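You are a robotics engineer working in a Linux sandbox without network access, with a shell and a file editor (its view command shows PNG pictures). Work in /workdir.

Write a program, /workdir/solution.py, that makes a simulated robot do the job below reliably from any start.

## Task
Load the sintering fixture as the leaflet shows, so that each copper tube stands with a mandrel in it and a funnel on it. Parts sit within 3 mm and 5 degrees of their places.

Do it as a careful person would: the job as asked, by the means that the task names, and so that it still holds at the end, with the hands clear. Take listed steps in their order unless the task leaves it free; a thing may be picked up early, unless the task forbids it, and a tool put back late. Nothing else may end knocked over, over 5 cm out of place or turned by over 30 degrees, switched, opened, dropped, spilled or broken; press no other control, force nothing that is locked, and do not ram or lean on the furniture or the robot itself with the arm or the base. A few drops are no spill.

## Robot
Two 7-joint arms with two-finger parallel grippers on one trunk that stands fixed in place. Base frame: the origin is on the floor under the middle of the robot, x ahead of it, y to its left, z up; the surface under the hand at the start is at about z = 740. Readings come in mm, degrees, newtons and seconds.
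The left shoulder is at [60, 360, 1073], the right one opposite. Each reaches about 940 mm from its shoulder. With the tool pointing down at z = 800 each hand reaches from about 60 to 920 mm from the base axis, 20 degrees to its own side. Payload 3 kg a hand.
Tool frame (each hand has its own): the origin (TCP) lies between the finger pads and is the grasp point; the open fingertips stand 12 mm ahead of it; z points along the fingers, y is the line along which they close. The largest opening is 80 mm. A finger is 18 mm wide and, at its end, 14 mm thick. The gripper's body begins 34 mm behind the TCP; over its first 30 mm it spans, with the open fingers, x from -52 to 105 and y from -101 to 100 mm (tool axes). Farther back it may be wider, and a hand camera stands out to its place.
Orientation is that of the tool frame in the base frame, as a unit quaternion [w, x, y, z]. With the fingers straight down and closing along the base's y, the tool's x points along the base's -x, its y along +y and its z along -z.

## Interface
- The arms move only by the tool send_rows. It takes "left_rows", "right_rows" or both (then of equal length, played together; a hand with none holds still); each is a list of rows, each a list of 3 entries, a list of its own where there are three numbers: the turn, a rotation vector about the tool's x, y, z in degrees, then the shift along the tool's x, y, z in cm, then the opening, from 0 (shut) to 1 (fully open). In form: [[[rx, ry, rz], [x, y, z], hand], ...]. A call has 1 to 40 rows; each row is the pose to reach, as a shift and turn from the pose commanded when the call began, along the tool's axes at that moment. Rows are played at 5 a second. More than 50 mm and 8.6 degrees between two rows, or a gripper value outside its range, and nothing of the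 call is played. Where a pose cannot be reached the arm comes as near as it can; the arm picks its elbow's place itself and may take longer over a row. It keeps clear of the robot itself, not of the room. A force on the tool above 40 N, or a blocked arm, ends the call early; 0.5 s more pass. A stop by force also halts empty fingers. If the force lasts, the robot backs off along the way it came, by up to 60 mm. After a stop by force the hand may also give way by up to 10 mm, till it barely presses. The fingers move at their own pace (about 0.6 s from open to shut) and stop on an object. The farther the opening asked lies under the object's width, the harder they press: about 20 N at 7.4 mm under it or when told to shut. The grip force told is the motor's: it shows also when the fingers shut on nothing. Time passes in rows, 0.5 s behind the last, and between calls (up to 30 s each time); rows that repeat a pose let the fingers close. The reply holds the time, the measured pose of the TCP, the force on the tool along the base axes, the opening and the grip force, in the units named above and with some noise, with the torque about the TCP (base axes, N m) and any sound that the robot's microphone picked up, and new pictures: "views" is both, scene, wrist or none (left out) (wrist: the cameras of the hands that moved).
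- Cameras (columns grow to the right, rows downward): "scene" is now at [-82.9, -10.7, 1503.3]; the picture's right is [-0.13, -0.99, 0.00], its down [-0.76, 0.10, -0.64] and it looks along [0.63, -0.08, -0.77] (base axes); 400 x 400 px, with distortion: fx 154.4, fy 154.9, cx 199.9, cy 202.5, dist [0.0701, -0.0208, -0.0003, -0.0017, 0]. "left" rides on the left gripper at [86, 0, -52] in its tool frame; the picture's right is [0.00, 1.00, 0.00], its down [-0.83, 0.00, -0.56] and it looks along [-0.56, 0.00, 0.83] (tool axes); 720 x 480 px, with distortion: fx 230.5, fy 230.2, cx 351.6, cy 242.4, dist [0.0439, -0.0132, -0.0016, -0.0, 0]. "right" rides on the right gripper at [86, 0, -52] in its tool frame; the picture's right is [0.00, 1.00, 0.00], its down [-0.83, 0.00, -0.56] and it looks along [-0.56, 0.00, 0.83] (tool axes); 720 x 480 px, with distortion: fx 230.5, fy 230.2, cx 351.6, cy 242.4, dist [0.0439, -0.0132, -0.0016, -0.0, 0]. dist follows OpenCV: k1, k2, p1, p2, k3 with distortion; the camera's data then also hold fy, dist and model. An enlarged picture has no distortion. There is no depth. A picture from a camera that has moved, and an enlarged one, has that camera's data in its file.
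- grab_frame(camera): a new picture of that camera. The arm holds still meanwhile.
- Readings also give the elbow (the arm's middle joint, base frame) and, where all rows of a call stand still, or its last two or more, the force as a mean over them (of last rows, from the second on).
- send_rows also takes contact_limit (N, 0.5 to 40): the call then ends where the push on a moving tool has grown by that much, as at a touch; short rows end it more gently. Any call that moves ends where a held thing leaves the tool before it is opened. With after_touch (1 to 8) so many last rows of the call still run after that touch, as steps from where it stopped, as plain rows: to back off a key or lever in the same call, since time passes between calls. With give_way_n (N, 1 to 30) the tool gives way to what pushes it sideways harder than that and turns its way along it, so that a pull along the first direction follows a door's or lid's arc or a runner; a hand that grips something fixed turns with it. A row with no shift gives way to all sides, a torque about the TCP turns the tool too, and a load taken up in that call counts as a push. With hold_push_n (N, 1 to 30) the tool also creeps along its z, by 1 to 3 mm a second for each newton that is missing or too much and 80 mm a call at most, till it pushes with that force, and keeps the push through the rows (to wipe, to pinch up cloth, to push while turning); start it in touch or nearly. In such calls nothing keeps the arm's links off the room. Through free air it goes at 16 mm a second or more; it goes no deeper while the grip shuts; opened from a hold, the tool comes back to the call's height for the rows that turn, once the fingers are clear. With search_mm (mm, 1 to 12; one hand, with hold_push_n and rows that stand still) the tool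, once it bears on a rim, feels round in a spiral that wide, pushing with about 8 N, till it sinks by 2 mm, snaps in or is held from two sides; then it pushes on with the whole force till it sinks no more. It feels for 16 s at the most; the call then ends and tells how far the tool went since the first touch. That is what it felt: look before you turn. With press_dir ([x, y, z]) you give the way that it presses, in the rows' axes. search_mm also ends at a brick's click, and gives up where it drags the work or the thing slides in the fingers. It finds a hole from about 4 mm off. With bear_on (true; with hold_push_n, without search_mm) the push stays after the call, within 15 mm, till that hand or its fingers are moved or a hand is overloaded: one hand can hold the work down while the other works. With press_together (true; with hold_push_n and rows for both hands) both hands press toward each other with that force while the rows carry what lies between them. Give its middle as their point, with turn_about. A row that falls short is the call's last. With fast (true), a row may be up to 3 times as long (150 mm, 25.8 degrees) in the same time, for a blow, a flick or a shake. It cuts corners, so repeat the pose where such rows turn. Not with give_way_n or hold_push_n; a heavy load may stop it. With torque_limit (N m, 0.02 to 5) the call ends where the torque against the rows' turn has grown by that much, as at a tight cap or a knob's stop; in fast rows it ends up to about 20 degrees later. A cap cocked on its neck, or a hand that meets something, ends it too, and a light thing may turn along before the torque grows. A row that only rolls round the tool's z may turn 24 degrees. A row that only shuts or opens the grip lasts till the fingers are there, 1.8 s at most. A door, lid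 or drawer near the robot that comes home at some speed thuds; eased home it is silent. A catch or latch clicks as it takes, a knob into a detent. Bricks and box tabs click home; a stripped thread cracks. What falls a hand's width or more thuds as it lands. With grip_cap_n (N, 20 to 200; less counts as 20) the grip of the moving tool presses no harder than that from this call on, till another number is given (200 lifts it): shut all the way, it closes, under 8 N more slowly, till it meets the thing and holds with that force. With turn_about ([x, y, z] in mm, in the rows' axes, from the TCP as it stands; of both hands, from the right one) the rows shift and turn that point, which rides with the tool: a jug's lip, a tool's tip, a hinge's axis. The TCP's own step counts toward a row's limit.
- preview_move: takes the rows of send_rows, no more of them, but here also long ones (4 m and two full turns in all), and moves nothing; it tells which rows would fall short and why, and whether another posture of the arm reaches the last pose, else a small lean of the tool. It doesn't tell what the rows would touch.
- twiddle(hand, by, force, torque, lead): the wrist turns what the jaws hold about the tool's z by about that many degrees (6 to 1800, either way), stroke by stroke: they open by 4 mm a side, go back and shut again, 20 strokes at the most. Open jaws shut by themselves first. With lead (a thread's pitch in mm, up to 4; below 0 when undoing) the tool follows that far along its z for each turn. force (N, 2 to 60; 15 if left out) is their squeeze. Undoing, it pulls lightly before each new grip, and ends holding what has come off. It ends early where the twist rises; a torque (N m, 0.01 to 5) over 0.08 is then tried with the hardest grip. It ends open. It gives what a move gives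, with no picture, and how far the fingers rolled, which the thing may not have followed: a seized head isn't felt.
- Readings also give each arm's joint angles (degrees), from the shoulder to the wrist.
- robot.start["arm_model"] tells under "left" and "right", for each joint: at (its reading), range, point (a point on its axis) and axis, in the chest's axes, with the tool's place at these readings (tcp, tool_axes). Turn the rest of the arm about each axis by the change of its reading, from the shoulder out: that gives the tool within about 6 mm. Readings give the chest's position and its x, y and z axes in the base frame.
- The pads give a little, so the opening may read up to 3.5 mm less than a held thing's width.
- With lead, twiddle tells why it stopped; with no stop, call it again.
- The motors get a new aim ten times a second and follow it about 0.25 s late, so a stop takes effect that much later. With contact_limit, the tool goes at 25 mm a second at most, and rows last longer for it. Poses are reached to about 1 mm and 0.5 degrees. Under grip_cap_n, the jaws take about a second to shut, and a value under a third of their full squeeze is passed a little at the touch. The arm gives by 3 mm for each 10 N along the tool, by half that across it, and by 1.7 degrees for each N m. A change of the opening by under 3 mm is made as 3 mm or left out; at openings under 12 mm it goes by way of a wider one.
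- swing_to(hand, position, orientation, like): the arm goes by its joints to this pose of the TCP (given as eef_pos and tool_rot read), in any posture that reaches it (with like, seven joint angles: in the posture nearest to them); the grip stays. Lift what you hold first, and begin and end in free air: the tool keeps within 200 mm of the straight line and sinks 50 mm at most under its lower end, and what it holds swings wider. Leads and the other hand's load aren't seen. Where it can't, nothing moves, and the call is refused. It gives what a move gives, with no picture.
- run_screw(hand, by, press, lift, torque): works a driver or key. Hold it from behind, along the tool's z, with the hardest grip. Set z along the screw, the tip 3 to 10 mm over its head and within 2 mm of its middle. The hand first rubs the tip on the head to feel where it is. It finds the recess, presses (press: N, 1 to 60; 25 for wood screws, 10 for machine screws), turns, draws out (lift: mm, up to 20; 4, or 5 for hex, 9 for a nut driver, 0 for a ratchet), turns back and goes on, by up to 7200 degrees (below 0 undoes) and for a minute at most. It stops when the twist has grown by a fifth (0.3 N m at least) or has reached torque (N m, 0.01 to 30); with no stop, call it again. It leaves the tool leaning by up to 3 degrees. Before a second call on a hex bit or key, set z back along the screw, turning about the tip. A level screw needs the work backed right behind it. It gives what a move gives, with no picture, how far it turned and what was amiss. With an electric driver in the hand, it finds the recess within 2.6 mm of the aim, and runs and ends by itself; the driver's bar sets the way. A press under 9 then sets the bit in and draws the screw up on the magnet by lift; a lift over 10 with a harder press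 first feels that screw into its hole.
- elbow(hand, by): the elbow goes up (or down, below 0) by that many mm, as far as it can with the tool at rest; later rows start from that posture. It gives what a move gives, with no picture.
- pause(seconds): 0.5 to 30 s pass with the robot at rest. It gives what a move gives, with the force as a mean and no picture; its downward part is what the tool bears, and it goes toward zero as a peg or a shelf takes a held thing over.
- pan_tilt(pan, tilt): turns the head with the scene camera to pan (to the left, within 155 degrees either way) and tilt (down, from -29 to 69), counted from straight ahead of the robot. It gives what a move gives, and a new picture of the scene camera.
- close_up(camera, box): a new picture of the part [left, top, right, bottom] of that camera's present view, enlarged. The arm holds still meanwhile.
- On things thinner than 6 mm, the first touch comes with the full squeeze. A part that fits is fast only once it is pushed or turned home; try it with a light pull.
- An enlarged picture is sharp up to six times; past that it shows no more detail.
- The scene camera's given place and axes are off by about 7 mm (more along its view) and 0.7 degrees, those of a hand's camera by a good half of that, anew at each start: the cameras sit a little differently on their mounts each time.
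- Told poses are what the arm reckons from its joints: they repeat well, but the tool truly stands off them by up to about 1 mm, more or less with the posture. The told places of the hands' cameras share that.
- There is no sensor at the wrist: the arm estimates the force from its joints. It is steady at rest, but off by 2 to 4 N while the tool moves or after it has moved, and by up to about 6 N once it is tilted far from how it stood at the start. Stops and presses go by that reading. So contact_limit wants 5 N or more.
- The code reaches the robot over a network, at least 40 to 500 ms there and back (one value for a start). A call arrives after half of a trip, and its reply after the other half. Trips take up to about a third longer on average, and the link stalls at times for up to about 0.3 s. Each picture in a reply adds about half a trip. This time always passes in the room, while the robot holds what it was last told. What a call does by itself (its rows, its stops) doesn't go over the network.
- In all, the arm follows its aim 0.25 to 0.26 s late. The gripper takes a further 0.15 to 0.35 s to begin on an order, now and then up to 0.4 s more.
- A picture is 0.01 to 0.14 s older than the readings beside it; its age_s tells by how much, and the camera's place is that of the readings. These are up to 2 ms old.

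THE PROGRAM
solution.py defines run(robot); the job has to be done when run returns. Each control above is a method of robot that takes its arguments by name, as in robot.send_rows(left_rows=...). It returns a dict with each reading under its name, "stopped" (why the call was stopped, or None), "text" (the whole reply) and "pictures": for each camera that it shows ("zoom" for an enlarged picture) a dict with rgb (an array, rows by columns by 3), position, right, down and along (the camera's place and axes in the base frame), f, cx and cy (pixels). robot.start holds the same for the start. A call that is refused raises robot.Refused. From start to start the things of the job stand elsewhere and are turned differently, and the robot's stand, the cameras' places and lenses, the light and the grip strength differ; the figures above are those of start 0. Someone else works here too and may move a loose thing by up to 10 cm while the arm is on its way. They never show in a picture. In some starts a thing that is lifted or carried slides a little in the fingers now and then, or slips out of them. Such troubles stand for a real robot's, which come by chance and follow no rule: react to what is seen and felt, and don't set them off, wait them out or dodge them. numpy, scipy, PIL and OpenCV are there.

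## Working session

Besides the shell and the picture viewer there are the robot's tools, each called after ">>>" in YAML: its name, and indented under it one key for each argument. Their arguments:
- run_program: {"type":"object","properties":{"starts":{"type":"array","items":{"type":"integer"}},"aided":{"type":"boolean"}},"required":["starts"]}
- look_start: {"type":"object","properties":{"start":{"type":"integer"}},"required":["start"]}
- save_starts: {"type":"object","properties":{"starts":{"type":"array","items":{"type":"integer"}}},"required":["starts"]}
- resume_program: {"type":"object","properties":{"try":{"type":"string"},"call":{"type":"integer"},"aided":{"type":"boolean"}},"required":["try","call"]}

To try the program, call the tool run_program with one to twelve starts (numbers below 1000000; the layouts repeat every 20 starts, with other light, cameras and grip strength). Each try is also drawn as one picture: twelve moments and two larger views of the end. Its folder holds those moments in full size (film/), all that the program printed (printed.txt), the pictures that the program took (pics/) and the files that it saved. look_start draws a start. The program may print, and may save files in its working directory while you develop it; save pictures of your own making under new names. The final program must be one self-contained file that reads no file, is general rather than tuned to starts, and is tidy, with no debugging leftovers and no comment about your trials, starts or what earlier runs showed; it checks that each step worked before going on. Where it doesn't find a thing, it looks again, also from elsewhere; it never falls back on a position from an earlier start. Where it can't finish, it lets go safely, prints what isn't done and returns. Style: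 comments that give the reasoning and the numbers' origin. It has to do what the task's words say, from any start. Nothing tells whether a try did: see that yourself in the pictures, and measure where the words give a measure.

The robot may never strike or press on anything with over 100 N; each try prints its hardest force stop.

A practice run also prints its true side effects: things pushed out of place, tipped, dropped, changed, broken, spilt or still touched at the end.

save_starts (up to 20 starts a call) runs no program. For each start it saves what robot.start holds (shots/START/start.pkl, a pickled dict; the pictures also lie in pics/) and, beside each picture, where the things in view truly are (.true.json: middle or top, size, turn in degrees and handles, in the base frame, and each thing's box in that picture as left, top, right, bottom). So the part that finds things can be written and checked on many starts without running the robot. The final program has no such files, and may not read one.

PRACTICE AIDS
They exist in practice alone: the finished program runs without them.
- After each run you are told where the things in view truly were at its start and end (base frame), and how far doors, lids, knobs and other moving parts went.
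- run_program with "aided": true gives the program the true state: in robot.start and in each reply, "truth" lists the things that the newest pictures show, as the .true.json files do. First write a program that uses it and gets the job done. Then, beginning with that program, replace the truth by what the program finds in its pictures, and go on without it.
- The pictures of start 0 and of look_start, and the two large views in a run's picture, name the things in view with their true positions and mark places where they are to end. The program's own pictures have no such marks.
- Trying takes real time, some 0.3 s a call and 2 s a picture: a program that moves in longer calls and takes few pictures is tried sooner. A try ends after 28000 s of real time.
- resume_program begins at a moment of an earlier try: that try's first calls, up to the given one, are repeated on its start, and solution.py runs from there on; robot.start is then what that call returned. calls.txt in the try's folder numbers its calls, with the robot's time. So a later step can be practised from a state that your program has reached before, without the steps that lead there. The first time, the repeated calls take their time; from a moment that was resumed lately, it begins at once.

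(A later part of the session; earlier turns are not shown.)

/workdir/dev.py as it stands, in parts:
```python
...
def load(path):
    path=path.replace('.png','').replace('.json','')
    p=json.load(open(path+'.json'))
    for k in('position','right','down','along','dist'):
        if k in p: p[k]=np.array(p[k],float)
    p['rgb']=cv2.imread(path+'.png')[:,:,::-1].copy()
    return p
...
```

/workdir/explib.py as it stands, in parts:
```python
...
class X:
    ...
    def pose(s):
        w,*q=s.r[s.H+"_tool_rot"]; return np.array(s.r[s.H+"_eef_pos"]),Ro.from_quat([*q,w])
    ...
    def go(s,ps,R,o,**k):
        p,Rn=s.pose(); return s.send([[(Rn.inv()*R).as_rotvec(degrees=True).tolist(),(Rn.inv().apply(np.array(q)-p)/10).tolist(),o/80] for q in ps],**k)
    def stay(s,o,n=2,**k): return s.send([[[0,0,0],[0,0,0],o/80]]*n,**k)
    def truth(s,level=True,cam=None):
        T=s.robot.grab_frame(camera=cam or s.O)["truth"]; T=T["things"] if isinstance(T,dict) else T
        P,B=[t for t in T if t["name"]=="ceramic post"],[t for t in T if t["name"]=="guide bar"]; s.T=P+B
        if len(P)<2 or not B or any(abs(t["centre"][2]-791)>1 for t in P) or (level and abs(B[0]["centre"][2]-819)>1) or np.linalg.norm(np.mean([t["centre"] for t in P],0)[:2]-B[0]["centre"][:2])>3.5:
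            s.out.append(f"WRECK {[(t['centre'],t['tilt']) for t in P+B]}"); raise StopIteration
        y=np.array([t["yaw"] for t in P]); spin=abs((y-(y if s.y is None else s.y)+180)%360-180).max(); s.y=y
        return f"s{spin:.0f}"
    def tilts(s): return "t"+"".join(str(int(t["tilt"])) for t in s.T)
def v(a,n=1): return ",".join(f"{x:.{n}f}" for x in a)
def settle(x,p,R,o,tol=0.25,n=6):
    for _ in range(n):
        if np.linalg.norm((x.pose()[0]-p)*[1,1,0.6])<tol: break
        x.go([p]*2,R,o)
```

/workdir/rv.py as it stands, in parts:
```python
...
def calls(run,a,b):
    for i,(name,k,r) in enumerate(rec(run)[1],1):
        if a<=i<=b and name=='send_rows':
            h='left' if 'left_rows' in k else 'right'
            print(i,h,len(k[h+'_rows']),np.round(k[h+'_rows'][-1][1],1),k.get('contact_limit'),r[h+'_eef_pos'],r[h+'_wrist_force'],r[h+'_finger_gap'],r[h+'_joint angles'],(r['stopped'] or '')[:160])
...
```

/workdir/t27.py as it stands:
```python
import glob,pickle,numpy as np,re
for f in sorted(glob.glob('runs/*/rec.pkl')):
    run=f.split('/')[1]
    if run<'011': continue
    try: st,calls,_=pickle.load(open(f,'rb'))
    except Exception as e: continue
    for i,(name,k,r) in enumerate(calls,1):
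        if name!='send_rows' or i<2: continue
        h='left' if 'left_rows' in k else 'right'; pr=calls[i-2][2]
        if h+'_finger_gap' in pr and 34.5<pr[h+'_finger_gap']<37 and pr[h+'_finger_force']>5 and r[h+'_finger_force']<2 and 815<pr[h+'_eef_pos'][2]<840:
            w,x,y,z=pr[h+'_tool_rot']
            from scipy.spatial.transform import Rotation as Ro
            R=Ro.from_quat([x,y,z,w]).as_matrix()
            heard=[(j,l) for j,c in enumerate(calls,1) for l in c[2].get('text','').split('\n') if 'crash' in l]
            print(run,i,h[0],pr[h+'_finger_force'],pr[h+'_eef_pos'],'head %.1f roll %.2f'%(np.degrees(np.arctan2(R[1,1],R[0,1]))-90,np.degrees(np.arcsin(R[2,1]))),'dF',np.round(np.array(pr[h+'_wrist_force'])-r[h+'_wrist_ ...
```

>>> resume_program:
  try: "048_start66"
  call: 100
  aided: true

```text
start 66: the program ran to its end; ended at 181 s after 4 calls; force stops 0; side effects: sin bar is still touched; picture: runs/049_start66/film.png
truly, at the start (base frame, mm): ceramic post middle [463.0, 169.0, 792.0], turned -86.0 degrees; ceramic post middle [466.0, 125.0, 792.0], turned -86.0 degrees; guide bar middle [498.0, -24.0, 746.0], turned 36.0 degrees; swaged tube middle [728.0, 242.0, 801.0], turned -86.0 degrees; swaged tube middle [731.0, 198.0, 801.0], turned -86.0 degrees; swaged tube middle [734.0, 155.0, 801.0], turned -86.0 degrees; steel mandrel middle [703.0, -318.0, 813.0], turned -64.0 degrees; steel mandrel middle [722.0, -357.0, 813.0], turned -64.0 degrees; steel mandrel middle [742.0, -397.0, 813.0], turned -64.0 degrees; powder funnel middle [738.0, 40.0, 765.0], turned 111.0 degrees; powder funnel middle [507.0, -149.0, 765.0], turned -18.0 degrees; powder funnel middle [627.0, -315.0, 765.0], turned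 -177.0 degrees; tube stand middle [731.0, 198.0, 755.0], turned -86.0 degrees; post stand middle [465.0, 147.0, 755.0], turned -86.0 degrees; mandrel stand middle [722.0, -357.0, 755.0], turned -64.0 degrees
truly, at the end (base frame, mm): ceramic post middle [660.0, -146.0, 791.0], turned -144.0 degrees; ceramic post middle [661.0, 46.0, 791.0], turned -114.0 degrees; guide bar middle [655.0, -53.0, 828.0], turned 93.0 degrees; swaged tube middle [728.0, 242.0, 801.0], turned -86.0 degrees; swaged tube middle [731.0, 198.0, 801.0], turned -86.0 degrees; swaged tube middle [734.0, 155.0, 801.0], turned -86.0 degrees; steel mandrel middle [703.0, -318.0, 813.0], turned -64.0 degrees; steel mandrel middle [722.0, -357.0, 813.0], turned -64.0 degrees; powder funnel middle [738.0, 40.0, 765.0], turned 111.0 degrees; powder funnel middle [507.0, -149.0, 765.0], turned -18.0 degrees; powder funnel middle [627.0, -315.0, 765.0], turned -177.0 degrees; tube stand middle [731.0, 198.0, 755.0], turned -86.0 degrees; sintering leaflet middle [925.0, 52.0, 873.0], turned -77.0 degrees; post stand middle [464.0, 147.0, 755.0], turned -86.0 degrees; mandrel stand middle [722.0, -357.0, 755.0], turned -64.0 degrees
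start 661.0,-48.8,828.9 -0.3,0.5,-0.6 35.7 34.7
clock: 177.0
left_eef_pos: [340.7, 501.2, 1090.1]
left_tool_rot: [0.229, 0.447, 0.856, -0.12]
left_wrist_force: [1.0, 0.9, 1.9]
left_ft_torque: [0.05, -0.03, -0.03]
left_finger_gap: 79.9
left_finger_force: 0.0
left_joint angles: [15.5, -68.7, -51.0, 157.4, -20.0, 68.5, -63.6]
left_elbow: [-188.0, 496.1, 1235.9]
right_eef_pos: [661.0, -48.8, 828.9]
right_tool_rot: [0.077, 0.704, -0.702, 0.076]
right_wrist_force: [-0.3, 0.5, -0.6]
right_ft_torque: [0.08, 0.17, -0.03]
right_finger_gap: 35.7
right_finger_force: 34.7
right_joint angles: [12.5, 45.6, 21.2, 89.2, -31.0, 57.6, -42.5]
right_elbow: [327.1, -270.9, 1239.1]
right joints allow a turn about the tool's z of: [200.0, -180.0]
chest position: [0.0, 0.1, 1073.0]
chest axes: [[1.0, 0.0, 0.0], [0.0, 1.0, 0.0], [0.0, 0.0, 1.0]]
head pan, tilt: [1.7, 38.8]
stopped in row 14 (right hand): the force on the tool changed by as much as was asked; t
[('ceramic post', [660.0, -145.0, 791.0], -116.0, 0), ('ceramic post', [660.0, 45.0, 791.0], -85.0, 0), ('guide bar', [660.0, -50.0, 819.0], 90.0, 0)]
-0.1,0.5,0.3 WRECK [([660.0, -146.0, 791.0], 2), ([661.0, 46.0, 791.0], 2), ([655.0, -53.0, 828.0], 7)]
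```

```bash
cd /workdir && cat > exp12.py <<'EOF'
def run(robot):
    x=X(robot); p0,R0=x.pose()
    try:
        x.truth()
        x.go([p0-2*Z,p0-4*Z,p0-4*Z,p0-4*Z],R0,0); x.out.append("F"+v(x.f)+" "+v(x.pose()[0]-p0)); x.out.append(x.truth())
        x.stay(50); x.out.append(v(x.f)); x.stay(50,3); x.out.append(x.truth())
        for k in range(5):
            x.go([p0]*2,R0,50); x.stay(0); x.go([p0]*2,R0,0); x.out.append("|"+x.truth()); x.stay(50); x.stay(50,3); x.out.append(x.truth())
    except StopIteration: pass
    print(" ".join(x.out))
EOF
cat explib.py exp12.py > solution.py
```

```text
(no output)
```

>>> resume_program:
  try: "048_start66"
  call: 100
  aided: true

```text
start 66: the program ran to its end; ended at 183 s after 6 calls; force stops 0; side effects: sin post0 broken; picture: runs/050_start66/film.png
truly, at the start (base frame, mm): ceramic post middle [463.0, 169.0, 792.0], turned -86.0 degrees; ceramic post middle [466.0, 125.0, 792.0], turned -86.0 degrees; guide bar middle [498.0, -24.0, 746.0], turned 36.0 degrees; swaged tube middle [728.0, 242.0, 801.0], turned -86.0 degrees; swaged tube middle [731.0, 198.0, 801.0], turned -86.0 degrees; swaged tube middle [734.0, 155.0, 801.0], turned -86.0 degrees; steel mandrel middle [703.0, -318.0, 813.0], turned -64.0 degrees; steel mandrel middle [722.0, -357.0, 813.0], turned -64.0 degrees; steel mandrel middle [742.0, -397.0, 813.0], turned -64.0 degrees; powder funnel middle [738.0, 40.0, 765.0], turned 111.0 degrees; powder funnel middle [507.0, -149.0, 765.0], turned -18.0 degrees; powder funnel middle [627.0, -315.0, 765.0], turned -177.0 degrees; tube stand middle [731.0, 198.0, 755.0], turned -86.0 degrees; post stand middle [465.0, 147.0, 755.0], turned -86.0 degrees; mandrel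 stand middle [722.0, -357.0, 755.0], turned -64.0 degrees
truly, at the end (base frame, mm): ceramic post middle [12500.0, 8499.0, -59978.0], turned -31.0 degrees; ceramic post middle [660.0, 43.0, 791.0], turned -56.0 degrees; guide bar middle [668.0, -52.0, 804.0], turned 95.0 degrees; swaged tube middle [728.0, 242.0, 801.0], turned -86.0 degrees; swaged tube middle [731.0, 198.0, 801.0], turned -86.0 degrees; swaged tube middle [734.0, 155.0, 801.0], turned -86.0 degrees; steel mandrel middle [703.0, -318.0, 813.0], turned -64.0 degrees; steel mandrel middle [722.0, -357.0, 813.0], turned -64.0 degrees; powder funnel middle [738.0, 40.0, 765.0], turned 111.0 degrees; powder funnel middle [507.0, -149.0, 765.0], turned -18.0 degrees; powder funnel middle [627.0, -315.0, 765.0], turned -177.0 degrees; tube stand middle [731.0, 198.0, 755.0], turned -86.0 degrees; sintering leaflet middle [925.0, 52.0, 873.0], turned -77.0 degrees; post stand middle [464.0, 147.0, 755.0], turned -86.0 degrees; mandrel stand middle [722.0, -357.0, 755.0], turned -64.0 degrees
F-3.1,-1.6,7.8 0.2,0.0,0.1 s0 heard: crash 0.2,-1.5,1.7 WRECK [([12500.0, 8499.0, -59978.0], 2), ([660.0, 43.0, 791.0], 3), ([668.0, -52.0, 804.0], 10)]
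```

```bash
cd /workdir && python t27.py 2>/dev/null | grep -n "crash\|start34\|start42\|start66" | cut -c1-220; cat > exp13.py <<'EOF'
def run(robot):
    x=X(robot); p0,R0=x.pose()
    try:
        x.truth()
        x.go([p0+k*Z for k in (5,10,15,20,25,30,30)],R0,0); x.out.append("up F"+v(x.f)+f" gap {x.gap}"); x.out.append(x.truth(False)); x.out.append(str([(t['centre'],t['yaw'],t['tilt']) for t in x.T]))
        x.go([p0+k*Z for k in np.arange(28,-6,-2.5)],R0,0,contact_limit=7); x.out.append("F"+v(x.f)+" "+v(x.pose()[0]-p0)); x.out.append(x.truth())
        x.stay(50); x.out.append(v(x.f)); x.stay(50,3); x.out.append(x.truth())
    except StopIteration: pass
    print(" ".join(x.out))
EOF
cat explib.py exp13.py > solution.py
```

```text
30:020_start34 135 l 36.9 [611.0, -50.3, 827.0] head -89.8 roll 0.02 dF [-1. -1. -0.] []
39:035_start42 130 r 35.5 [660.2, -131.6, 827.9] head -269.7 roll -0.03 dF [-0.  0.  0.] [(150, 'heard: crash')]
64:048_start66 101 r 35.2 [661.0, -49.0, 829.1] head -269.8 roll 0.10 dF [-1.  0. -2.] [(101, 'heard: crash')]
```

>>> resume_program:
  try: "048_start66"
  call: 100
  aided: true

```text
start 66: the program ran to its end; ended at 188 s after 8 calls; force stops 0; side effects: sin post0 broken; picture: runs/051_start66/film.png
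truly, at the start (base frame, mm): ceramic post middle [463.0, 169.0, 792.0], turned -86.0 degrees; ceramic post middle [466.0, 125.0, 792.0], turned -86.0 degrees; guide bar middle [498.0, -24.0, 746.0], turned 36.0 degrees; swaged tube middle [728.0, 242.0, 801.0], turned -86.0 degrees; swaged tube middle [731.0, 198.0, 801.0], turned -86.0 degrees; swaged tube middle [734.0, 155.0, 801.0], turned -86.0 degrees; steel mandrel middle [703.0, -318.0, 813.0], turned -64.0 degrees; steel mandrel middle [722.0, -357.0, 813.0], turned -64.0 degrees; steel mandrel middle [742.0, -397.0, 813.0], turned -64.0 degrees; powder funnel middle [738.0, 40.0, 765.0], turned 111.0 degrees; powder funnel middle [507.0, -149.0, 765.0], turned -18.0 degrees; powder funnel middle [627.0, -315.0, 765.0], turned -177.0 degrees; tube stand middle [731.0, 198.0, 755.0], turned -86.0 degrees; post stand middle [465.0, 147.0, 755.0], turned -86.0 degrees; mandrel stand middle [722.0, -357.0, 755.0], turned -64.0 degrees
truly, at the end (base frame, mm): ceramic post middle [12500.0, 8500.0, -59978.0], turned -119.0 degrees; ceramic post middle [660.0, 43.0, 791.0], turned 169.0 degrees; guide bar middle [660.0, -52.0, 803.0], turned 90.0 degrees; swaged tube middle [728.0, 242.0, 801.0], turned -86.0 degrees; swaged tube middle [731.0, 198.0, 801.0], turned -86.0 degrees; swaged tube middle [734.0, 155.0, 801.0], turned -86.0 degrees; steel mandrel middle [703.0, -318.0, 813.0], turned -64.0 degrees; steel mandrel middle [722.0, -357.0, 813.0], turned -64.0 degrees; powder funnel middle [793.0, 69.0, 755.0], turned -53.0 degrees; powder funnel middle [507.0, -149.0, 765.0], turned -18.0 degrees; powder funnel middle [627.0, -315.0, 765.0], turned -177.0 degrees; tube stand middle [731.0, 198.0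, 755.0], turned -86.0 degrees; sintering leaflet middle [925.0, 52.0, 873.0], turned -77.0 degrees; post stand middle [464.0, 147.0, 755.0], turned -86.0 degrees; mandrel stand middle [722.0, -357.0, 755.0], turned -64.0 degrees
up F0.7,-0.7,-1.3 gap 35.7 s0 [([660.0, -145.0, 791.0], -116.0, 0), ([660.0, 45.0, 791.0], -85.0, 0), ([661.0, -50.0, 849.0], 90.0, 0)] F1.5,-1.2,0.8 0.0,0.1,0.1 s0 heard: crash 0.8,-1.9,0.3 WRECK [([12500.0, 8500.0, -59978.0], 1), ([660.0, 43.0, 791.0], 3), ([660.0, -52.0, 803.0], 10)]
```

```bash
cd /workdir && ls runs/051_start66 runs/051_start66/film runs/051_start66/pics; cat runs/051_start66/calls.txt | tail -9; grep -n "heard" -r runs/051_start66/printed.txt | head -2 | cut -c1-80; ls runs | grep "start34\|start42" | tr '\n' ' '
```

```text
runs/051_start66:
calls.txt
film
film.png
pics
printed.txt
solution.py

runs/051_start66/film:
00_174s.png
01_174s.png
02_174s.png
03_184s.png
04_184s.png
05_184s.png
06_184s.png
07_184s.png
08_184s.png
09_188s.png
10_188s.png
11_188s.png

runs/051_start66/pics:
123_left.json
123_left.png
125_left.json
125_left.png
128_left.json
128_left.png
131_left.json
131_left.png
100 177.0 s send_rows
101 177.3 s grab_frame
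102 179.6 s send_rows
103 179.8 s grab_frame
104 183.8 s send_rows
105 184.0 s grab_frame
106 185.7 s send_rows
107 187.1 s send_rows
108 187.3 s grab_frame
1:up F0.7,-0.7,-1.3 gap 35.7 s0 [([660.0, -145.0, 791.0], -116.0, 0), ([660.0, 4
019_start34 020_start34 021_start34 022_start34 023_start34 024_start34 025_start34 026_start34 029_start34 030_start34 031_start34 032_start34 033_start34 035_start42 037_start34 038_start34 039_start34 040_start34 042_start42 
```

View /workdir/runs/051_start66/film.png

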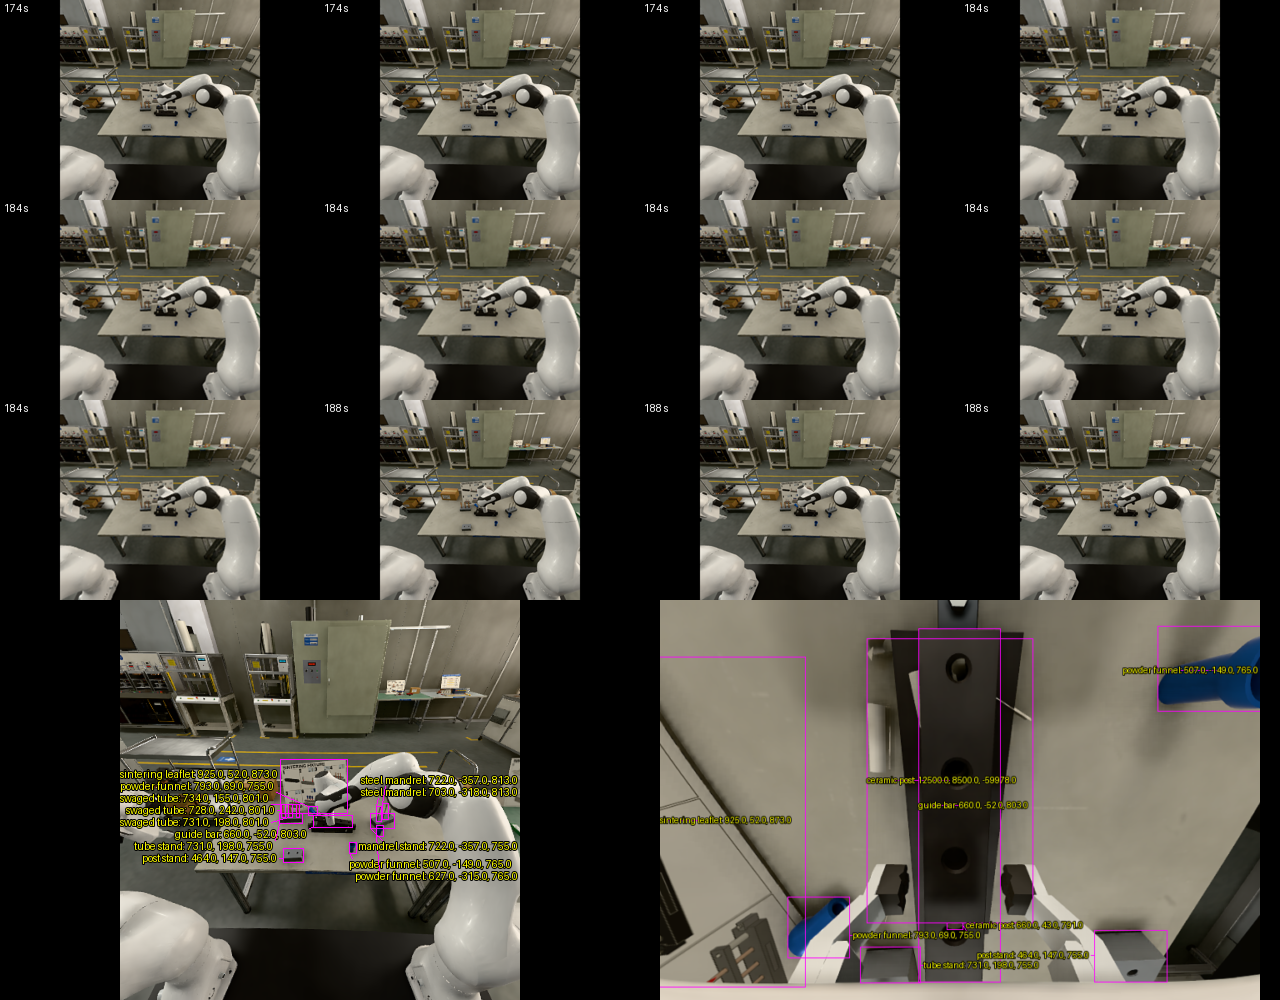

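```bash
cd /workdir && cat >> explib.py <<'EOF'
def line(a,b,step):
    n=int(np.ceil(np.linalg.norm(b-a)/step)); return [a+(b-a)*k/n for k in range(1,n+1)]+[b]
def raw(x):
    T=x.robot.grab_frame(camera=x.O)["truth"]; T=T["things"] if isinstance(T,dict) else T
    return str([(t['centre'],t['yaw'],t['tilt']) for t in T if t["name"] in ("ceramic post","guide bar")])
EOF
cat > exp14.py <<'EOF'
def run(robot):
    x=X(robot); p0,R0=x.pose()
    try:
        x.truth()
        up=p0+35*Z; t=np.array([545,0,p0[2]-73.]); tu=np.array([545,0,up[2]])
        x.go(line(p0,up,8)+line(up,tu,20)+line(tu,t+8*Z,20),R0,0)
        x.go(line(t+8*Z,t-6*Z,2.5),R0,0,contact_limit=7); t1=x.pose()[0]; x.out.append(v(t1)+raw(x))
        x.stay(50); x.stay(50,3); x.out.append("REL "+raw(x))
        x.go([t1]*2,R0,50); x.stay(0); x.out.append(f"gap {x.gap}")
        x.go(line(t1,tu,15)+line(tu,up,20),R0,0); settle(x,up,R0,0); x.out.append(raw(x))
        x.go(line(up,p0-6*Z,2.5),R0,0,contact_limit=7); x.out.append("F"+v(x.f)+" "+v(x.pose()[0]-p0)); x.out.append(x.truth())
        x.stay(50); x.out.append(v(x.f)); x.stay(50,3); x.out.append(x.truth())
    except StopIteration: pass
    print(" ".join(x.out))
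EOF
cat explib.py exp14.py > solution.py
```

```text
(no output)
```

>>> resume_program:
  try: "048_start66"
  call: 100
  aided: true

```text
start 66: the program ran to its end; ended at 211 s after 22 calls; force stops 0; side effects: none; picture: runs/052_start66/film.png
truly, at the start (base frame, mm): ceramic post middle [463.0, 169.0, 792.0], turned -86.0 degrees; ceramic post middle [466.0, 125.0, 792.0], turned -86.0 degrees; guide bar middle [498.0, -24.0, 746.0], turned 36.0 degrees; swaged tube middle [728.0, 242.0, 801.0], turned -86.0 degrees; swaged tube middle [731.0, 198.0, 801.0], turned -86.0 degrees; swaged tube middle [734.0, 155.0, 801.0], turned -86.0 degrees; steel mandrel middle [703.0, -318.0, 813.0], turned -64.0 degrees; steel mandrel middle [722.0, -357.0, 813.0], turned -64.0 degrees; steel mandrel middle [742.0, -397.0, 813.0], turned -64.0 degrees; powder funnel middle [738.0, 40.0, 765.0], turned 111.0 degrees; powder funnel middle [507.0, -149.0, 765.0], turned -18.0 degrees; powder funnel middle [627.0, -315.0, 765.0], turned -177.0 degrees; tube stand middle [731.0, 198.0, 755.0], turned -86.0 degrees; post stand middle [465.0, 147.0, 755.0], turned -86.0 degrees; mandrel stand middle [722.0, -357.0, 755.0], turned -64.0 degrees
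truly, at the end (base frame, mm): ceramic post middle [660.0, -145.0, 791.0], turned -116.0 degrees; ceramic post middle [660.0, 45.0, 791.0], turned -85.0 degrees; guide bar middle [660.0, -50.0, 819.0], turned 90.0 degrees; swaged tube middle [728.0, 242.0, 801.0], turned -86.0 degrees; swaged tube middle [731.0, 198.0, 801.0], turned -86.0 degrees; swaged tube middle [734.0, 155.0, 801.0], turned -86.0 degrees; steel mandrel middle [703.0, -318.0, 813.0], turned -64.0 degrees; steel mandrel middle [722.0, -357.0, 813.0], turned -64.0 degrees; powder funnel middle [738.0, 40.0, 765.0], turned 111.0 degrees; powder funnel middle [507.0, -149.0, 765.0], turned -18.0 degrees; powder funnel middle [627.0, -315.0, 765.0], turned -177.0 degrees; tube stand middle [731.0, 198.0, 755.0], turned -86.0 degrees; sintering leaflet middle [925.0, 52.0, 873.0], turned -77.0 degrees; post stand middle [464.0, 147.0, 755.0], turned -86.0 degrees; mandrel stand middle [722.0, -357.0, 755.0], turned -64.0 degrees
545.6,0.2,755.8[([660.0, -145.0, 791.0], -116.0, 0), ([660.0, 45.0, 791.0], -85.0, 0), ([545.0, -1.0, 746.0], 90.0, 0)] REL [([660.0, -145.0, 791.0], -116.0, 0), ([660.0, 45.0, 791.0], -85.0, 0), ([545.0, -1.0, 746.0], 90.0, 0)] gap 35.7 [([660.0, -145.0, 791.0], -116.0, 0), ([660.0, 45.0, 791.0], -85.0, 0), ([660.0, -49.0, 854.0], 90.0, 0)] F-0.9,-0.5,0.6 1.4,-0.1,0.5 s0 0.0,0.2,1.3 s0
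```

```bash
cd /workdir && for r in 019_start34 020_start34 035_start42 042_start42 048_start66; do echo "== $r: $(head -1 runs/$r/calls.txt) .. $(wc -l < runs/$r/calls.txt)"; head -c 300 runs/$r/printed.txt; grep -n "SLIP\|STOP\|grip \|pick " runs/$r/log.txt 2>/dev/null | head -14 | cut -c1-170; done; python t27.py | wc -l; cat slides.py | head -30
```

```text
== 019_start34: 1 1.9 s send_rows .. 123
Not finished: the hand can't get at a post. Not put in: 1 x post, 1 x guide bar, 3 x tube, 3 x mandrel, 3 x funnel.
32: 46    68 pick post right 0.85 [482.8 186.3 808.8] 45.00 0.00 32
38: 54   111   grip 17.10 [-0.0 -0.0 57.4] [-1.9 0.2 1.3]
44: 65   128 pick post right 0.18 [458.6 149.9 809.4] 45.00 0.00 32
50: 73   141   grip 17.10 [0.1 -0.0 57.9] [-0.7 -0.7 1.8]
52: 77   147 SLIPPED [462.6 147.8 855.1] [3.9 -2.2 45.7] 6.60 []
== 020_start34: 1 1.8 s send_rows .. 206
Not finished: a guide bar can't be found. Not put in: 1 x guide bar, 3 x tube, 3 x mandrel, 3 x funnel.
31: 46    69 pick post right 0.84 [482.7 186.6 808.9] 45.00 0.00 32
37: 54   107   grip 17.70 [0.5 0.0 57.3] [-1.7 0.6 2.3]
39: 57   114 SLIPPED [446.5 400.3 800.9] [-36.1 213.7 -8.0] 29.70 []
59: 70   140 pick post right 0.96 [458.8 149.8 809.5] 45.00 0.00 32
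67: 83   173   grip 17.70 [-1.0 -0.0 56.9] [0.1 -0.8 0.8]
73: 94   191 pick post right 10.77 [427.6 378.1 756.2] 229.21 -36.00 32
77:102   207   grip 16.80 [41.5 -0.0 38.8] [-0.9 -0.3 1.5]
83:113   226 pick guide bar left 1.29 [468.2 -47.7 754.8] -49.67 -12.00 50
90:126   254   grip 35.70 [-2.7 -0.0 14.4] [0.2 1.5 1.5]
== 035_start42: 1 2.2 s send_rows .. 248
Not finished: an arm can't reach a pose. Not put in: 3 x tube, 3 x mandrel, 3 x funnel.
34: 46    60 pick post right 0.61 [519.7 177.4 809.1] 60.00 0.00 32
40: 54   102   grip 17.60 [-0.4 -0.0 56.8] [-0.7 -0.2 0.1]
46: 65   118 pick post right 0.09 [524.8 134.5 809.6] 45.00 0.00 32
52: 73   130   grip 17.80 [-0.4 0.0 57.0] [0.6 -0.5 -0.9]
58: 84   145 pick guide bar left 3.64 [528.6 -242.3 754.8] -86.37 12.00 50
66: 97   169   grip 35.90 [-13.5 -0.0 16.8] [0.5 0.2 -0.1]
68:100   173 SLIPPED [528.6 -243.6 809.9] [0.0 -1.2 55.1] 47.70 []
74:108   183 pick guide bar right 4.86 [528.4 -244.0 755.8] 100.89 -24.00 50
81:121   212   grip 35.90 [10.3 -0.0 22.5] [-1.5 0.8 1.8]
87:132   226 pick tube right 2.62 [711.1 33.0 842.7] 60.00 12.00 26
92:141   246   grip 11.70 [20.7 -0.0 94.4] [0.8 0.0 -0.9]
169:213   391 pick tube right 2.69 [701.5 74.9 842.6] 60.00 12.00 26
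176:226   424   grip 11.20 [21.2 0.0 93.9] [0.4 0.6 -1.3]
180:233   434 STOP right [665.1 -202.7 942.7] stopped in row 3 (right hand): the force on the tool passed its limit at 40 N (the readings are from after the stop); the co
== 042_start42: 1 2.2 s send_rows .. 212
[-129.0, -99.0, 90.0]
t000 s0 t000 s0 t000 s0 t000 s0 t000 s0 t000 s0 t001 s0 t001 s0 t000 s0 t000 s0 t000 s0 t000 s0 t000 s0 t000 s0
== 048_start66: 1 1.9 s send_rows .. 104
Not finished: something was heard to break. Not put in: 3 x tube, 3 x mandrel, 3 x funnel.
34: 46    69 pick post right 0.39 [462.8 167.0 808.9] 60.00 0.00 32
41: 54   103   grip 17.60 [-0.2 -0.0 57.2] [0.7 -1.1 1.3]
47: 65   121 pick post right 0.28 [465.6 124.4 809.4] 45.00 0.00 32
54: 73   134   grip 17.90 [1.0 -0.0 56.6] [-0.5 0.9 -0.4]
60: 84   151 pick guide bar right 1.38 [498.3 -24.7 754.8] 35.93 -12.00 50
65: 92   163   grip 35.70 [-3.1 0.0 15.3] [-0.9 -1.0 2.4]
66
import glob,re,numpy as np,collections
N=collections.Counter()
for f in sorted(glob.glob('runs/*/log.txt')):
    run=f.split('/')[1]; L=open(f).read().split('\n')
    if run<'010' or run[:3] in('013','015'): continue
    ev=[]; inj=False; n=0
    for k,l in enumerate(L):
        w=l[10:].split()
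        if not w: continue
        if w[0]=='pick': kind=w[1]; inj=False
        if w[0]=='grip': N[kind]+=1; n+=1
        if w[0]=='inject': inj=True
        if 'SLID' in l and not inj:
            v=[np.array(m.split(),float) for m in re.findall(r'\[([-\d. ]+)\]',l)]
            d=max(v[:2],key=lambda a:abs(a[2]))
            if abs(d[2])>2.5: ev.append(f'{kind}:{-d[2]:.0f}')
        if w[0]=='SLIPPED' and 'DROP' not in L[k-1]: ev.append(kind+':OUT')
    if ev: print(run,n,' '.join(ev))
print(N)
```

```bash
cd /workdir && cat > exp15.py <<'EOF'
def run(robot):
    x=X(robot); p0,R0=x.pose()
    try:
        x.truth()
        up=p0+35*Z; t=np.array([545,0,p0[2]-73.]); tu=np.array([545,0,up[2]])
        x.go(line(p0,up,8)+line(up,tu,20)+line(tu,t+8*Z,20),R0,0)
        x.go(line(t+8*Z,t-6*Z,2.5),R0,0,contact_limit=7); t1=x.pose()[0]
        x.stay(50); x.stay(50,3)
        settle(x,t1,R0,50); x.stay(0); x.out.append(f"gap {x.gap} {v(x.pose()[0]-t1)}")
        x.go(line(t1,tu,15)+line(tu,up,20),R0,0); settle(x,up,R0,0)
        x.go(line(up,p0-6*Z,2.5),R0,0,contact_limit=7); settle(x,p0,R0,0); x.out.append("F"+v(x.f)+" "+v(x.pose()[0]-p0)); x.out.append(x.truth())
        x.stay(50); x.out.append(v(x.f)); x.stay(50,3); x.out.append(x.truth())
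        for k in range(6):
            x.go([p0]*2,R0,50); x.stay(0); x.go(line(p0,up,8),R0,0); settle(x,up,R0,0)
            x.go(line(up,p0-6*Z,2.5),R0,0,contact_limit=7); x.out.append("| "+v(x.pose()[0]-p0)); x.stay(50); x.stay(50,3); x.out.append(x.truth())
    except StopIteration: pass
    print(" ".join(x.out))
EOF
cat explib.py exp15.py > solution.py
python - <<'EOF'
import glob,pickle,numpy as np
from scipy.spatial.transform import Rotation as Ro
import collections
C=collections.Counter()
for f in sorted(glob.glob('runs/*/rec.pkl')):
    run=f.split('/')[1]
    if run<'011': continue
    try: st,calls,_=pickle.load(open(f,'rb'))
    except Exception: continue
    for i,(name,k,r) in enumerate(calls,1):
        if name!='send_rows' or i<2: continue
        h='left' if 'left_rows' in k else 'right'; pr=calls[i-2][2]
        if h+'_finger_gap' in pr and 34.5<pr[h+'_finger_gap']<37 and pr[h+'_finger_force']>5 and r[h+'_finger_force']<2 and 815<pr[h+'_eef_pos'][2]<840:
            w,x,y,z=pr[h+'_tool_rot']; R=Ro.from_quat([x,y,z,w]).as_matrix()
            pitch=round(np.degrees(np.arctan2(-R[2,0],-R[2,2]))/6)*6
            C[(h,pitch,int(np.sign(R[1,0])))]+=1; break
print(sorted(C.items()))
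EOF
```

```text
[(('left', -12, 1), 5), (('left', -6, 1), 1), (('left', 0, 1), 19), (('left', 6, 1), 1), (('left', 12, 1), 1), (('right', -36, 1), 1), (('right', -24, -1), 2), (('right', -12, -1), 7), (('right', -6, -1), 1), (('right', 0, -1), 24), (('right', 6, -1), 1), (('right', 12, -1), 3)]
```

>>> resume_program:
  try: "048_start66"
  call: 100
  aided: true

```text
start 66: the program ran to its end; ended at 242 s after 41 calls; force stops 1, the hardest at 40 N; side effects: none; picture: runs/053_start66/film.png
truly, at the start (base frame, mm): ceramic post middle [463.0, 169.0, 792.0], turned -86.0 degrees; ceramic post middle [466.0, 125.0, 792.0], turned -86.0 degrees; guide bar middle [498.0, -24.0, 746.0], turned 36.0 degrees; swaged tube middle [728.0, 242.0, 801.0], turned -86.0 degrees; swaged tube middle [731.0, 198.0, 801.0], turned -86.0 degrees; swaged tube middle [734.0, 155.0, 801.0], turned -86.0 degrees; steel mandrel middle [703.0, -318.0, 813.0], turned -64.0 degrees; steel mandrel middle [722.0, -357.0, 813.0], turned -64.0 degrees; steel mandrel middle [742.0, -397.0, 813.0], turned -64.0 degrees; powder funnel middle [738.0, 40.0, 765.0], turned 111.0 degrees; powder funnel middle [507.0, -149.0, 765.0], turned -18.0 degrees; powder funnel middle [627.0, -315.0, 765.0], turned -177.0 degrees; tube stand middle [731.0, 198.0, 755.0], turned -86.0 degrees; post stand middle [465.0, 147.0, 755.0], turned -86.0 degrees; mandrel stand middle [722.0, -357.0, 755.0], turned -64.0 degrees
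truly, at the end (base frame, mm): ceramic post middle [660.0, -145.0, 791.0], turned -124.0 degrees; ceramic post middle [660.0, 45.0, 791.0], turned -79.0 degrees; guide bar middle [661.0, -44.0, 837.0], turned 90.0 degrees; swaged tube middle [728.0, 242.0, 801.0], turned -86.0 degrees; swaged tube middle [731.0, 198.0, 801.0], turned -86.0 degrees; swaged tube middle [734.0, 155.0, 801.0], turned -86.0 degrees; steel mandrel middle [703.0, -318.0, 813.0], turned -64.0 degrees; steel mandrel middle [722.0, -357.0, 813.0], turned -64.0 degrees; powder funnel middle [738.0, 40.0, 765.0], turned 111.0 degrees; powder funnel middle [507.0, -149.0, 765.0], turned -18.0 degrees; powder funnel middle [627.0, -315.0, 765.0], turned -177.0 degrees; tube stand middle [731.0, 198.0, 755.0], turned -86.0 degrees; sintering leaflet middle [925.0, 52.0, 873.0], turned -77.0 degrees; post stand middle [464.0, 147.0, 755.0], turned -86.0 degrees; mandrel stand middle [722.0, -357.0, 755.0], turned -64.0 degrees
gap 35.7 0.0,0.0,0.0 F-0.2,0.1,1.3 0.1,-0.2,0.1 s0 -0.3,-0.5,2.0 s0 | 0.4,0.1,0.3 s0 !(right hand): the force on the tool passed  | 0.3,-0.3,20.6 WRECK [([660.0, -145.0, 791.0], 0), ([660.0, 45.0, 791.0], 0), ([661.0, -44.0, 837.0], 0)]
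```

```bash
cd /workdir && cat > exp16.py <<'EOF'
def run(robot):
    x=X(robot); p0,R0=x.pose()
    try:
        x.truth()
        up=p0+35*Z; t=np.array([545,0,p0[2]-73.]); tu=np.array([545,0,up[2]])
        x.go(line(p0,up,8)+line(up,tu,20),R0,0); x.stay(0,4)
        x.out.append("air F"+v(x.f)+" T"+v(x.r[x.H+"_ft_torque"],2)+f" {x.gap} {x.r[x.H+'_finger_force']}")
        x.go(line(tu,t+15*Z,20),R0,0); x.out.append(raw(x)[-38:])
        x.stay(50); x.stay(50,3); x.out.append("REL "+raw(x)[-38:]+" F"+v(x.f)+" T"+v(x.r[x.H+"_ft_torque"],2))
        x.go(line(t+15*Z,t,8),R0,50); x.stay(0); x.go(line(t,tu,20),R0,0); x.stay(0,4)
        x.out.append("air F"+v(x.f)+" T"+v(x.r[x.H+"_ft_torque"],2)+f" {x.gap} {x.r[x.H+'_finger_force']}")
        x.go(line(tu,t+15*Z,20),R0,0); x.out.append(raw(x)[-38:])
        x.stay(50); x.stay(50,3); x.out.append("REL "+raw(x)[-38:]+" F"+v(x.f)+" T"+v(x.r[x.H+"_ft_torque"],2))
    except StopIteration: pass
    print(" ".join(x.out))
EOF
cat explib.py exp16.py > solution.py
```

```text
(no output)
```

>>> resume_program:
  try: "048_start66"
  call: 100
  aided: true

```text
start 66: the program ran to its end; ended at 201 s after 17 calls; force stops 0; side effects: none; picture: runs/054_start66/film.png
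truly, at the start (base frame, mm): ceramic post middle [463.0, 169.0, 792.0], turned -86.0 degrees; ceramic post middle [466.0, 125.0, 792.0], turned -86.0 degrees; guide bar middle [498.0, -24.0, 746.0], turned 36.0 degrees; swaged tube middle [728.0, 242.0, 801.0], turned -86.0 degrees; swaged tube middle [731.0, 198.0, 801.0], turned -86.0 degrees; swaged tube middle [734.0, 155.0, 801.0], turned -86.0 degrees; steel mandrel middle [703.0, -318.0, 813.0], turned -64.0 degrees; steel mandrel middle [722.0, -357.0, 813.0], turned -64.0 degrees; steel mandrel middle [742.0, -397.0, 813.0], turned -64.0 degrees; powder funnel middle [738.0, 40.0, 765.0], turned 111.0 degrees; powder funnel middle [507.0, -149.0, 765.0], turned -18.0 degrees; powder funnel middle [627.0, -315.0, 765.0], turned -177.0 degrees; tube stand middle [731.0, 198.0, 755.0], turned -86.0 degrees; post stand middle [465.0, 147.0, 755.0], turned -86.0 degrees; mandrel stand middle [722.0, -357.0, 755.0], turned -64.0 degrees
truly, at the end (base frame, mm): ceramic post middle [660.0, 45.0, 791.0], turned -85.0 degrees; guide bar middle [546.0, 0.0, 746.0], turned 91.0 degrees; swaged tube middle [728.0, 242.0, 801.0], turned -86.0 degrees; swaged tube middle [731.0, 198.0, 801.0], turned -86.0 degrees; swaged tube middle [734.0, 155.0, 801.0], turned -86.0 degrees; steel mandrel middle [703.0, -318.0, 813.0], turned -64.0 degrees; powder funnel middle [738.0, 40.0, 765.0], turned 111.0 degrees; powder funnel middle [507.0, -149.0, 765.0], turned -18.0 degrees; powder funnel middle [627.0, -315.0, 765.0], turned -177.0 degrees; post stand middle [464.0, 147.0, 755.0], turned -86.0 degrees; tube stand middle [731.0, 198.0, 755.0], turned -86.0 degrees; sintering leaflet middle [925.0, 52.0, 873.0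], turned -77.0 degrees; mandrel stand middle [722.0, -357.0, 755.0], turned -64.0 degrees
air F0.0,0.1,0.6 T0.18,-0.05,-0.02 35.7 35.3 , 0), ([544.0, -1.0, 761.0], 90.0, 0)] REL , 0), ([544.0, -1.0, 746.0], 87.0, 0)] F-0.7,0.1,1.4 T0.28,0.05,-0.10 air F-0.1,-1.1,-0.5 T0.06,0.10,-0.28 35.8 35.4 0, 0), ([544.0, 0.0, 762.0], 90.0, 0)] REL 0, 0), ([546.0, 0.0, 746.0], 91.0, 0)] F-0.1,-1.0,1.3 T0.24,0.08,-0.13
```

```bash
cd /workdir && cat > exp17.py <<'EOF'
def run(robot):
    x=X(robot); p0,R0=x.pose()
    try:
        x.truth()
        up=p0+35*Z; t=np.array([545,0,p0[2]-73.]); tu=np.array([545,0,up[2]])
        x.go(line(p0,up,8)+line(up,tu,20)+line(tu,t+8*Z,20),R0,0)
        x.go(line(t+8*Z,t-6*Z,2.5),R0,0,contact_limit=7); t1=x.pose()[0]
        x.stay(0,8); x.stay(0,8)
        x.go(line(t1,tu,15)+line(tu,up,20),R0,0); settle(x,up,R0,0)
        x.go(line(up,p0-6*Z,2.5),R0,0,contact_limit=7); settle(x,p0,R0,0); x.out.append("F"+v(x.f)+" "+v(x.pose()[0]-p0)); x.out.append(x.truth())
        x.stay(50); x.out.append(v(x.f)); x.stay(50,3); x.out.append(x.truth())
    except StopIteration: pass
    print(" ".join(x.out))
EOF
cat explib.py exp17.py > solution.py
```

```text
(no output)
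```

>>> resume_program:
  try: "048_start66"
  call: 100
  aided: true

```text
start 66: the program ran to its end; ended at 214 s after 21 calls; force stops 0; side effects: none; picture: runs/055_start66/film.png
truly, at the start (base frame, mm): ceramic post middle [463.0, 169.0, 792.0], turned -86.0 degrees; ceramic post middle [466.0, 125.0, 792.0], turned -86.0 degrees; guide bar middle [498.0, -24.0, 746.0], turned 36.0 degrees; swaged tube middle [728.0, 242.0, 801.0], turned -86.0 degrees; swaged tube middle [731.0, 198.0, 801.0], turned -86.0 degrees; swaged tube middle [734.0, 155.0, 801.0], turned -86.0 degrees; steel mandrel middle [703.0, -318.0, 813.0], turned -64.0 degrees; steel mandrel middle [722.0, -357.0, 813.0], turned -64.0 degrees; steel mandrel middle [742.0, -397.0, 813.0], turned -64.0 degrees; powder funnel middle [738.0, 40.0, 765.0], turned 111.0 degrees; powder funnel middle [507.0, -149.0, 765.0], turned -18.0 degrees; powder funnel middle [627.0, -315.0, 765.0], turned -177.0 degrees; tube stand middle [731.0, 198.0, 755.0], turned -86.0 degrees; post stand middle [465.0, 147.0, 755.0], turned -86.0 degrees; mandrel stand middle [722.0, -357.0, 755.0], turned -64.0 degrees
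truly, at the end (base frame, mm): ceramic post middle [660.0, -145.0, 791.0], turned -116.0 degrees; ceramic post middle [660.0, 45.0, 791.0], turned -85.0 degrees; guide bar middle [660.0, -50.0, 819.0], turned 90.0 degrees; swaged tube middle [728.0, 242.0, 801.0], turned -86.0 degrees; swaged tube middle [731.0, 198.0, 801.0], turned -86.0 degrees; swaged tube middle [734.0, 155.0, 801.0], turned -86.0 degrees; steel mandrel middle [703.0, -318.0, 813.0], turned -64.0 degrees; steel mandrel middle [722.0, -357.0, 813.0], turned -64.0 degrees; powder funnel middle [738.0, 40.0, 765.0], turned 111.0 degrees; powder funnel middle [507.0, -149.0, 765.0], turned -18.0 degrees; powder funnel middle [627.0, -315.0, 765.0], turned -177.0 degrees; tube stand middle [731.0, 198.0, 755.0], turned -86.0 degrees; sintering leaflet middle [925.0, 52.0, 873.0], turned -77.0 degrees; post stand middle [464.0, 147.0, 755.0], turned -86.0 degrees; mandrel stand middle [722.0, -357.0, 755.0], turned -64.0 degrees
F0.4,-1.6,-0.5 0.0,-0.1,0.1 s0 0.4,-1.7,-0.1 s0
```

```bash
cd /workdir && cat > exp18.py <<'EOF'
def run(robot):
    x=X(robot); p0,R0=x.pose()
    try:
        x.truth()
        for _ in range(4): x.stay(0,38); x.out.append("F"+v(x.f)+" "+v(x.pose()[0]-p0)+" T"+v(x.r[x.H+"_ft_torque"],2)+" "+x.truth()+x.tilts())
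        x.stay(50); x.out.append(v(x.f)); x.stay(50,3); x.out.append(x.truth())
    except StopIteration: pass
    print(" ".join(x.out))
EOF
cat explib.py exp18.py > solution.py
```

```text
(no output)
```

>>> resume_program:
  try: "048_start66"
  call: 100
  aided: true

```text
start 66: the program ran to its end; ended at 216 s after 12 calls; force stops 0; side effects: none; picture: runs/056_start66/film.png
truly, at the start (base frame, mm): ceramic post middle [463.0, 169.0, 792.0], turned -86.0 degrees; ceramic post middle [466.0, 125.0, 792.0], turned -86.0 degrees; guide bar middle [498.0, -24.0, 746.0], turned 36.0 degrees; swaged tube middle [728.0, 242.0, 801.0], turned -86.0 degrees; swaged tube middle [731.0, 198.0, 801.0], turned -86.0 degrees; swaged tube middle [734.0, 155.0, 801.0], turned -86.0 degrees; steel mandrel middle [703.0, -318.0, 813.0], turned -64.0 degrees; steel mandrel middle [722.0, -357.0, 813.0], turned -64.0 degrees; steel mandrel middle [742.0, -397.0, 813.0], turned -64.0 degrees; powder funnel middle [738.0, 40.0, 765.0], turned 111.0 degrees; powder funnel middle [507.0, -149.0, 765.0], turned -18.0 degrees; powder funnel middle [627.0, -315.0, 765.0], turned -177.0 degrees; tube stand middle [731.0, 198.0, 755.0], turned -86.0 degrees; post stand middle [465.0, 147.0, 755.0], turned -86.0 degrees; mandrel stand middle [722.0, -357.0, 755.0], turned -64.0 degrees
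truly, at the end (base frame, mm): ceramic post middle [660.0, -145.0, 791.0], turned -116.0 degrees; ceramic post middle [660.0, 45.0, 791.0], turned -85.0 degrees; guide bar middle [660.0, -50.0, 819.0], turned 90.0 degrees; swaged tube middle [728.0, 242.0, 801.0], turned -86.0 degrees; swaged tube middle [731.0, 198.0, 801.0], turned -86.0 degrees; swaged tube middle [734.0, 155.0, 801.0], turned -86.0 degrees; steel mandrel middle [703.0, -318.0, 813.0], turned -64.0 degrees; steel mandrel middle [722.0, -357.0, 813.0], turned -64.0 degrees; powder funnel middle [738.0, 40.0, 765.0], turned 111.0 degrees; powder funnel middle [507.0, -149.0, 765.0], turned -18.0 degrees; powder funnel middle [627.0, -315.0, 765.0], turned -177.0 degrees; tube stand middle [731.0, 198.0, 755.0], turned -86.0 degrees; sintering leaflet middle [925.0, 52.0, 873.0], turned -77.0 degrees; post stand middle [464.0, 147.0, 755.0], turned -86.0 degrees; mandrel stand middle [722.0, -357.0, 755.0], turned -64.0 degrees
F-0.7,0.0,-0.3 0.1,-0.1,0.0 T0.17,0.05,-0.07 s0t000 F-1.5,0.5,0.4 0.1,-0.2,0.0 T0.06,-0.12,-0.07 s0t000 F-1.4,0.5,0.5 0.1,-0.2,0.0 T0.05,-0.11,-0.07 s0t000 F-1.4,0.2,0.4 0.1,-0.2,0.0 T0.07,-0.11,-0.08 s0t000 -1.1,0.4,0.9 s0
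```

```bash
cd /workdir && grep -h "" runs/052_start66/calls.txt | sed -n 100,108p | tr '\n' ';'; echo; grep -h "" runs/054_start66/calls.txt | sed -n 100,108p | tr '\n' ';'; cat > exp19.py <<'EOF'
def run(robot):
    x=X(robot); p0,R0=x.pose()
    up=p0+30*Z; t=np.array([545,0,p0[2]-72.5]); tu=np.array([545,0,up[2]])
    x.go([p0+10*Z,up]+line(up,tu,45)+line(tu,t+6*Z,35)[:-1]+[t],R0,0)
    x.out.append(f"t={x.r['clock']} F"+v(x.f))
    x.stay(50); x.out.append(f"t={x.r['clock']} F"+v(x.f)+raw(x)); x.stay(50,8); x.out.append(raw(x))
    print(" ".join(x.out))
EOF
cat explib.py exp19.py > solution.py
```

```text
100 177.0 s send_rows;101 177.3 s grab_frame;102 182.2 s send_rows;103 184.2 s send_rows;104 184.5 s grab_frame;105 186.2 s send_rows;106 187.6 s send_rows;107 187.8 s grab_frame;108 189.2 s send_rows;
100 177.0 s send_rows;101 177.3 s grab_frame;102 181.0 s send_rows;103 182.6 s send_rows;104 184.6 s send_rows;105 184.8 s grab_frame;106 186.5 s send_rows;107 187.9 s send_rows;108 188.2 s grab_frame;
```

>>> resume_program:
  try: "048_start66"
  call: 100
  aided: true

```text
start 66: the program ran to its end; ended at 185 s after 5 calls; force stops 0; side effects: none; picture: runs/057_start66/film.png
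truly, at the start (base frame, mm): ceramic post middle [463.0, 169.0, 792.0], turned -86.0 degrees; ceramic post middle [466.0, 125.0, 792.0], turned -86.0 degrees; guide bar middle [498.0, -24.0, 746.0], turned 36.0 degrees; swaged tube middle [728.0, 242.0, 801.0], turned -86.0 degrees; swaged tube middle [731.0, 198.0, 801.0], turned -86.0 degrees; swaged tube middle [734.0, 155.0, 801.0], turned -86.0 degrees; steel mandrel middle [703.0, -318.0, 813.0], turned -64.0 degrees; steel mandrel middle [722.0, -357.0, 813.0], turned -64.0 degrees; steel mandrel middle [742.0, -397.0, 813.0], turned -64.0 degrees; powder funnel middle [738.0, 40.0, 765.0], turned 111.0 degrees; powder funnel middle [507.0, -149.0, 765.0], turned -18.0 degrees; powder funnel middle [627.0, -315.0, 765.0], turned -177.0 degrees; tube stand middle [731.0, 198.0, 755.0], turned -86.0 degrees; post stand middle [465.0, 147.0, 755.0], turned -86.0 degrees; mandrel stand middle [722.0, -357.0, 755.0], turned -64.0 degrees
truly, at the end (base frame, mm): ceramic post middle [660.0, 45.0, 791.0], turned -85.0 degrees; guide bar middle [544.0, -1.0, 746.0], turned 90.0 degrees; swaged tube middle [728.0, 242.0, 801.0], turned -86.0 degrees; swaged tube middle [731.0, 198.0, 801.0], turned -86.0 degrees; swaged tube middle [734.0, 155.0, 801.0], turned -86.0 degrees; steel mandrel middle [703.0, -318.0, 813.0], turned -64.0 degrees; powder funnel middle [738.0, 40.0, 765.0], turned 111.0 degrees; powder funnel middle [507.0, -149.0, 765.0], turned -18.0 degrees; powder funnel middle [627.0, -315.0, 765.0], turned -177.0 degrees; post stand middle [464.0, 147.0, 755.0], turned -86.0 degrees; tube stand middle [731.0, 198.0, 755.0], turned -86.0 degrees; sintering leaflet middle [925.0, 52.0, 873.0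], turned -77.0 degrees; mandrel stand middle [722.0, -357.0, 755.0], turned -64.0 degrees
t=179.8 F1.0,0.2,-0.5 t=181.3 F1.0,0.5,1.3[([660.0, -145.0, 791.0], -116.0, 0), ([660.0, 45.0, 791.0], -85.0, 0), ([544.0, -1.0, 746.0], 90.0, 0)] [([660.0, -145.0, 791.0], -116.0, 0), ([660.0, 45.0, 791.0], -85.0, 0), ([544.0, -1.0, 746.0], 90.0, 0)]
```

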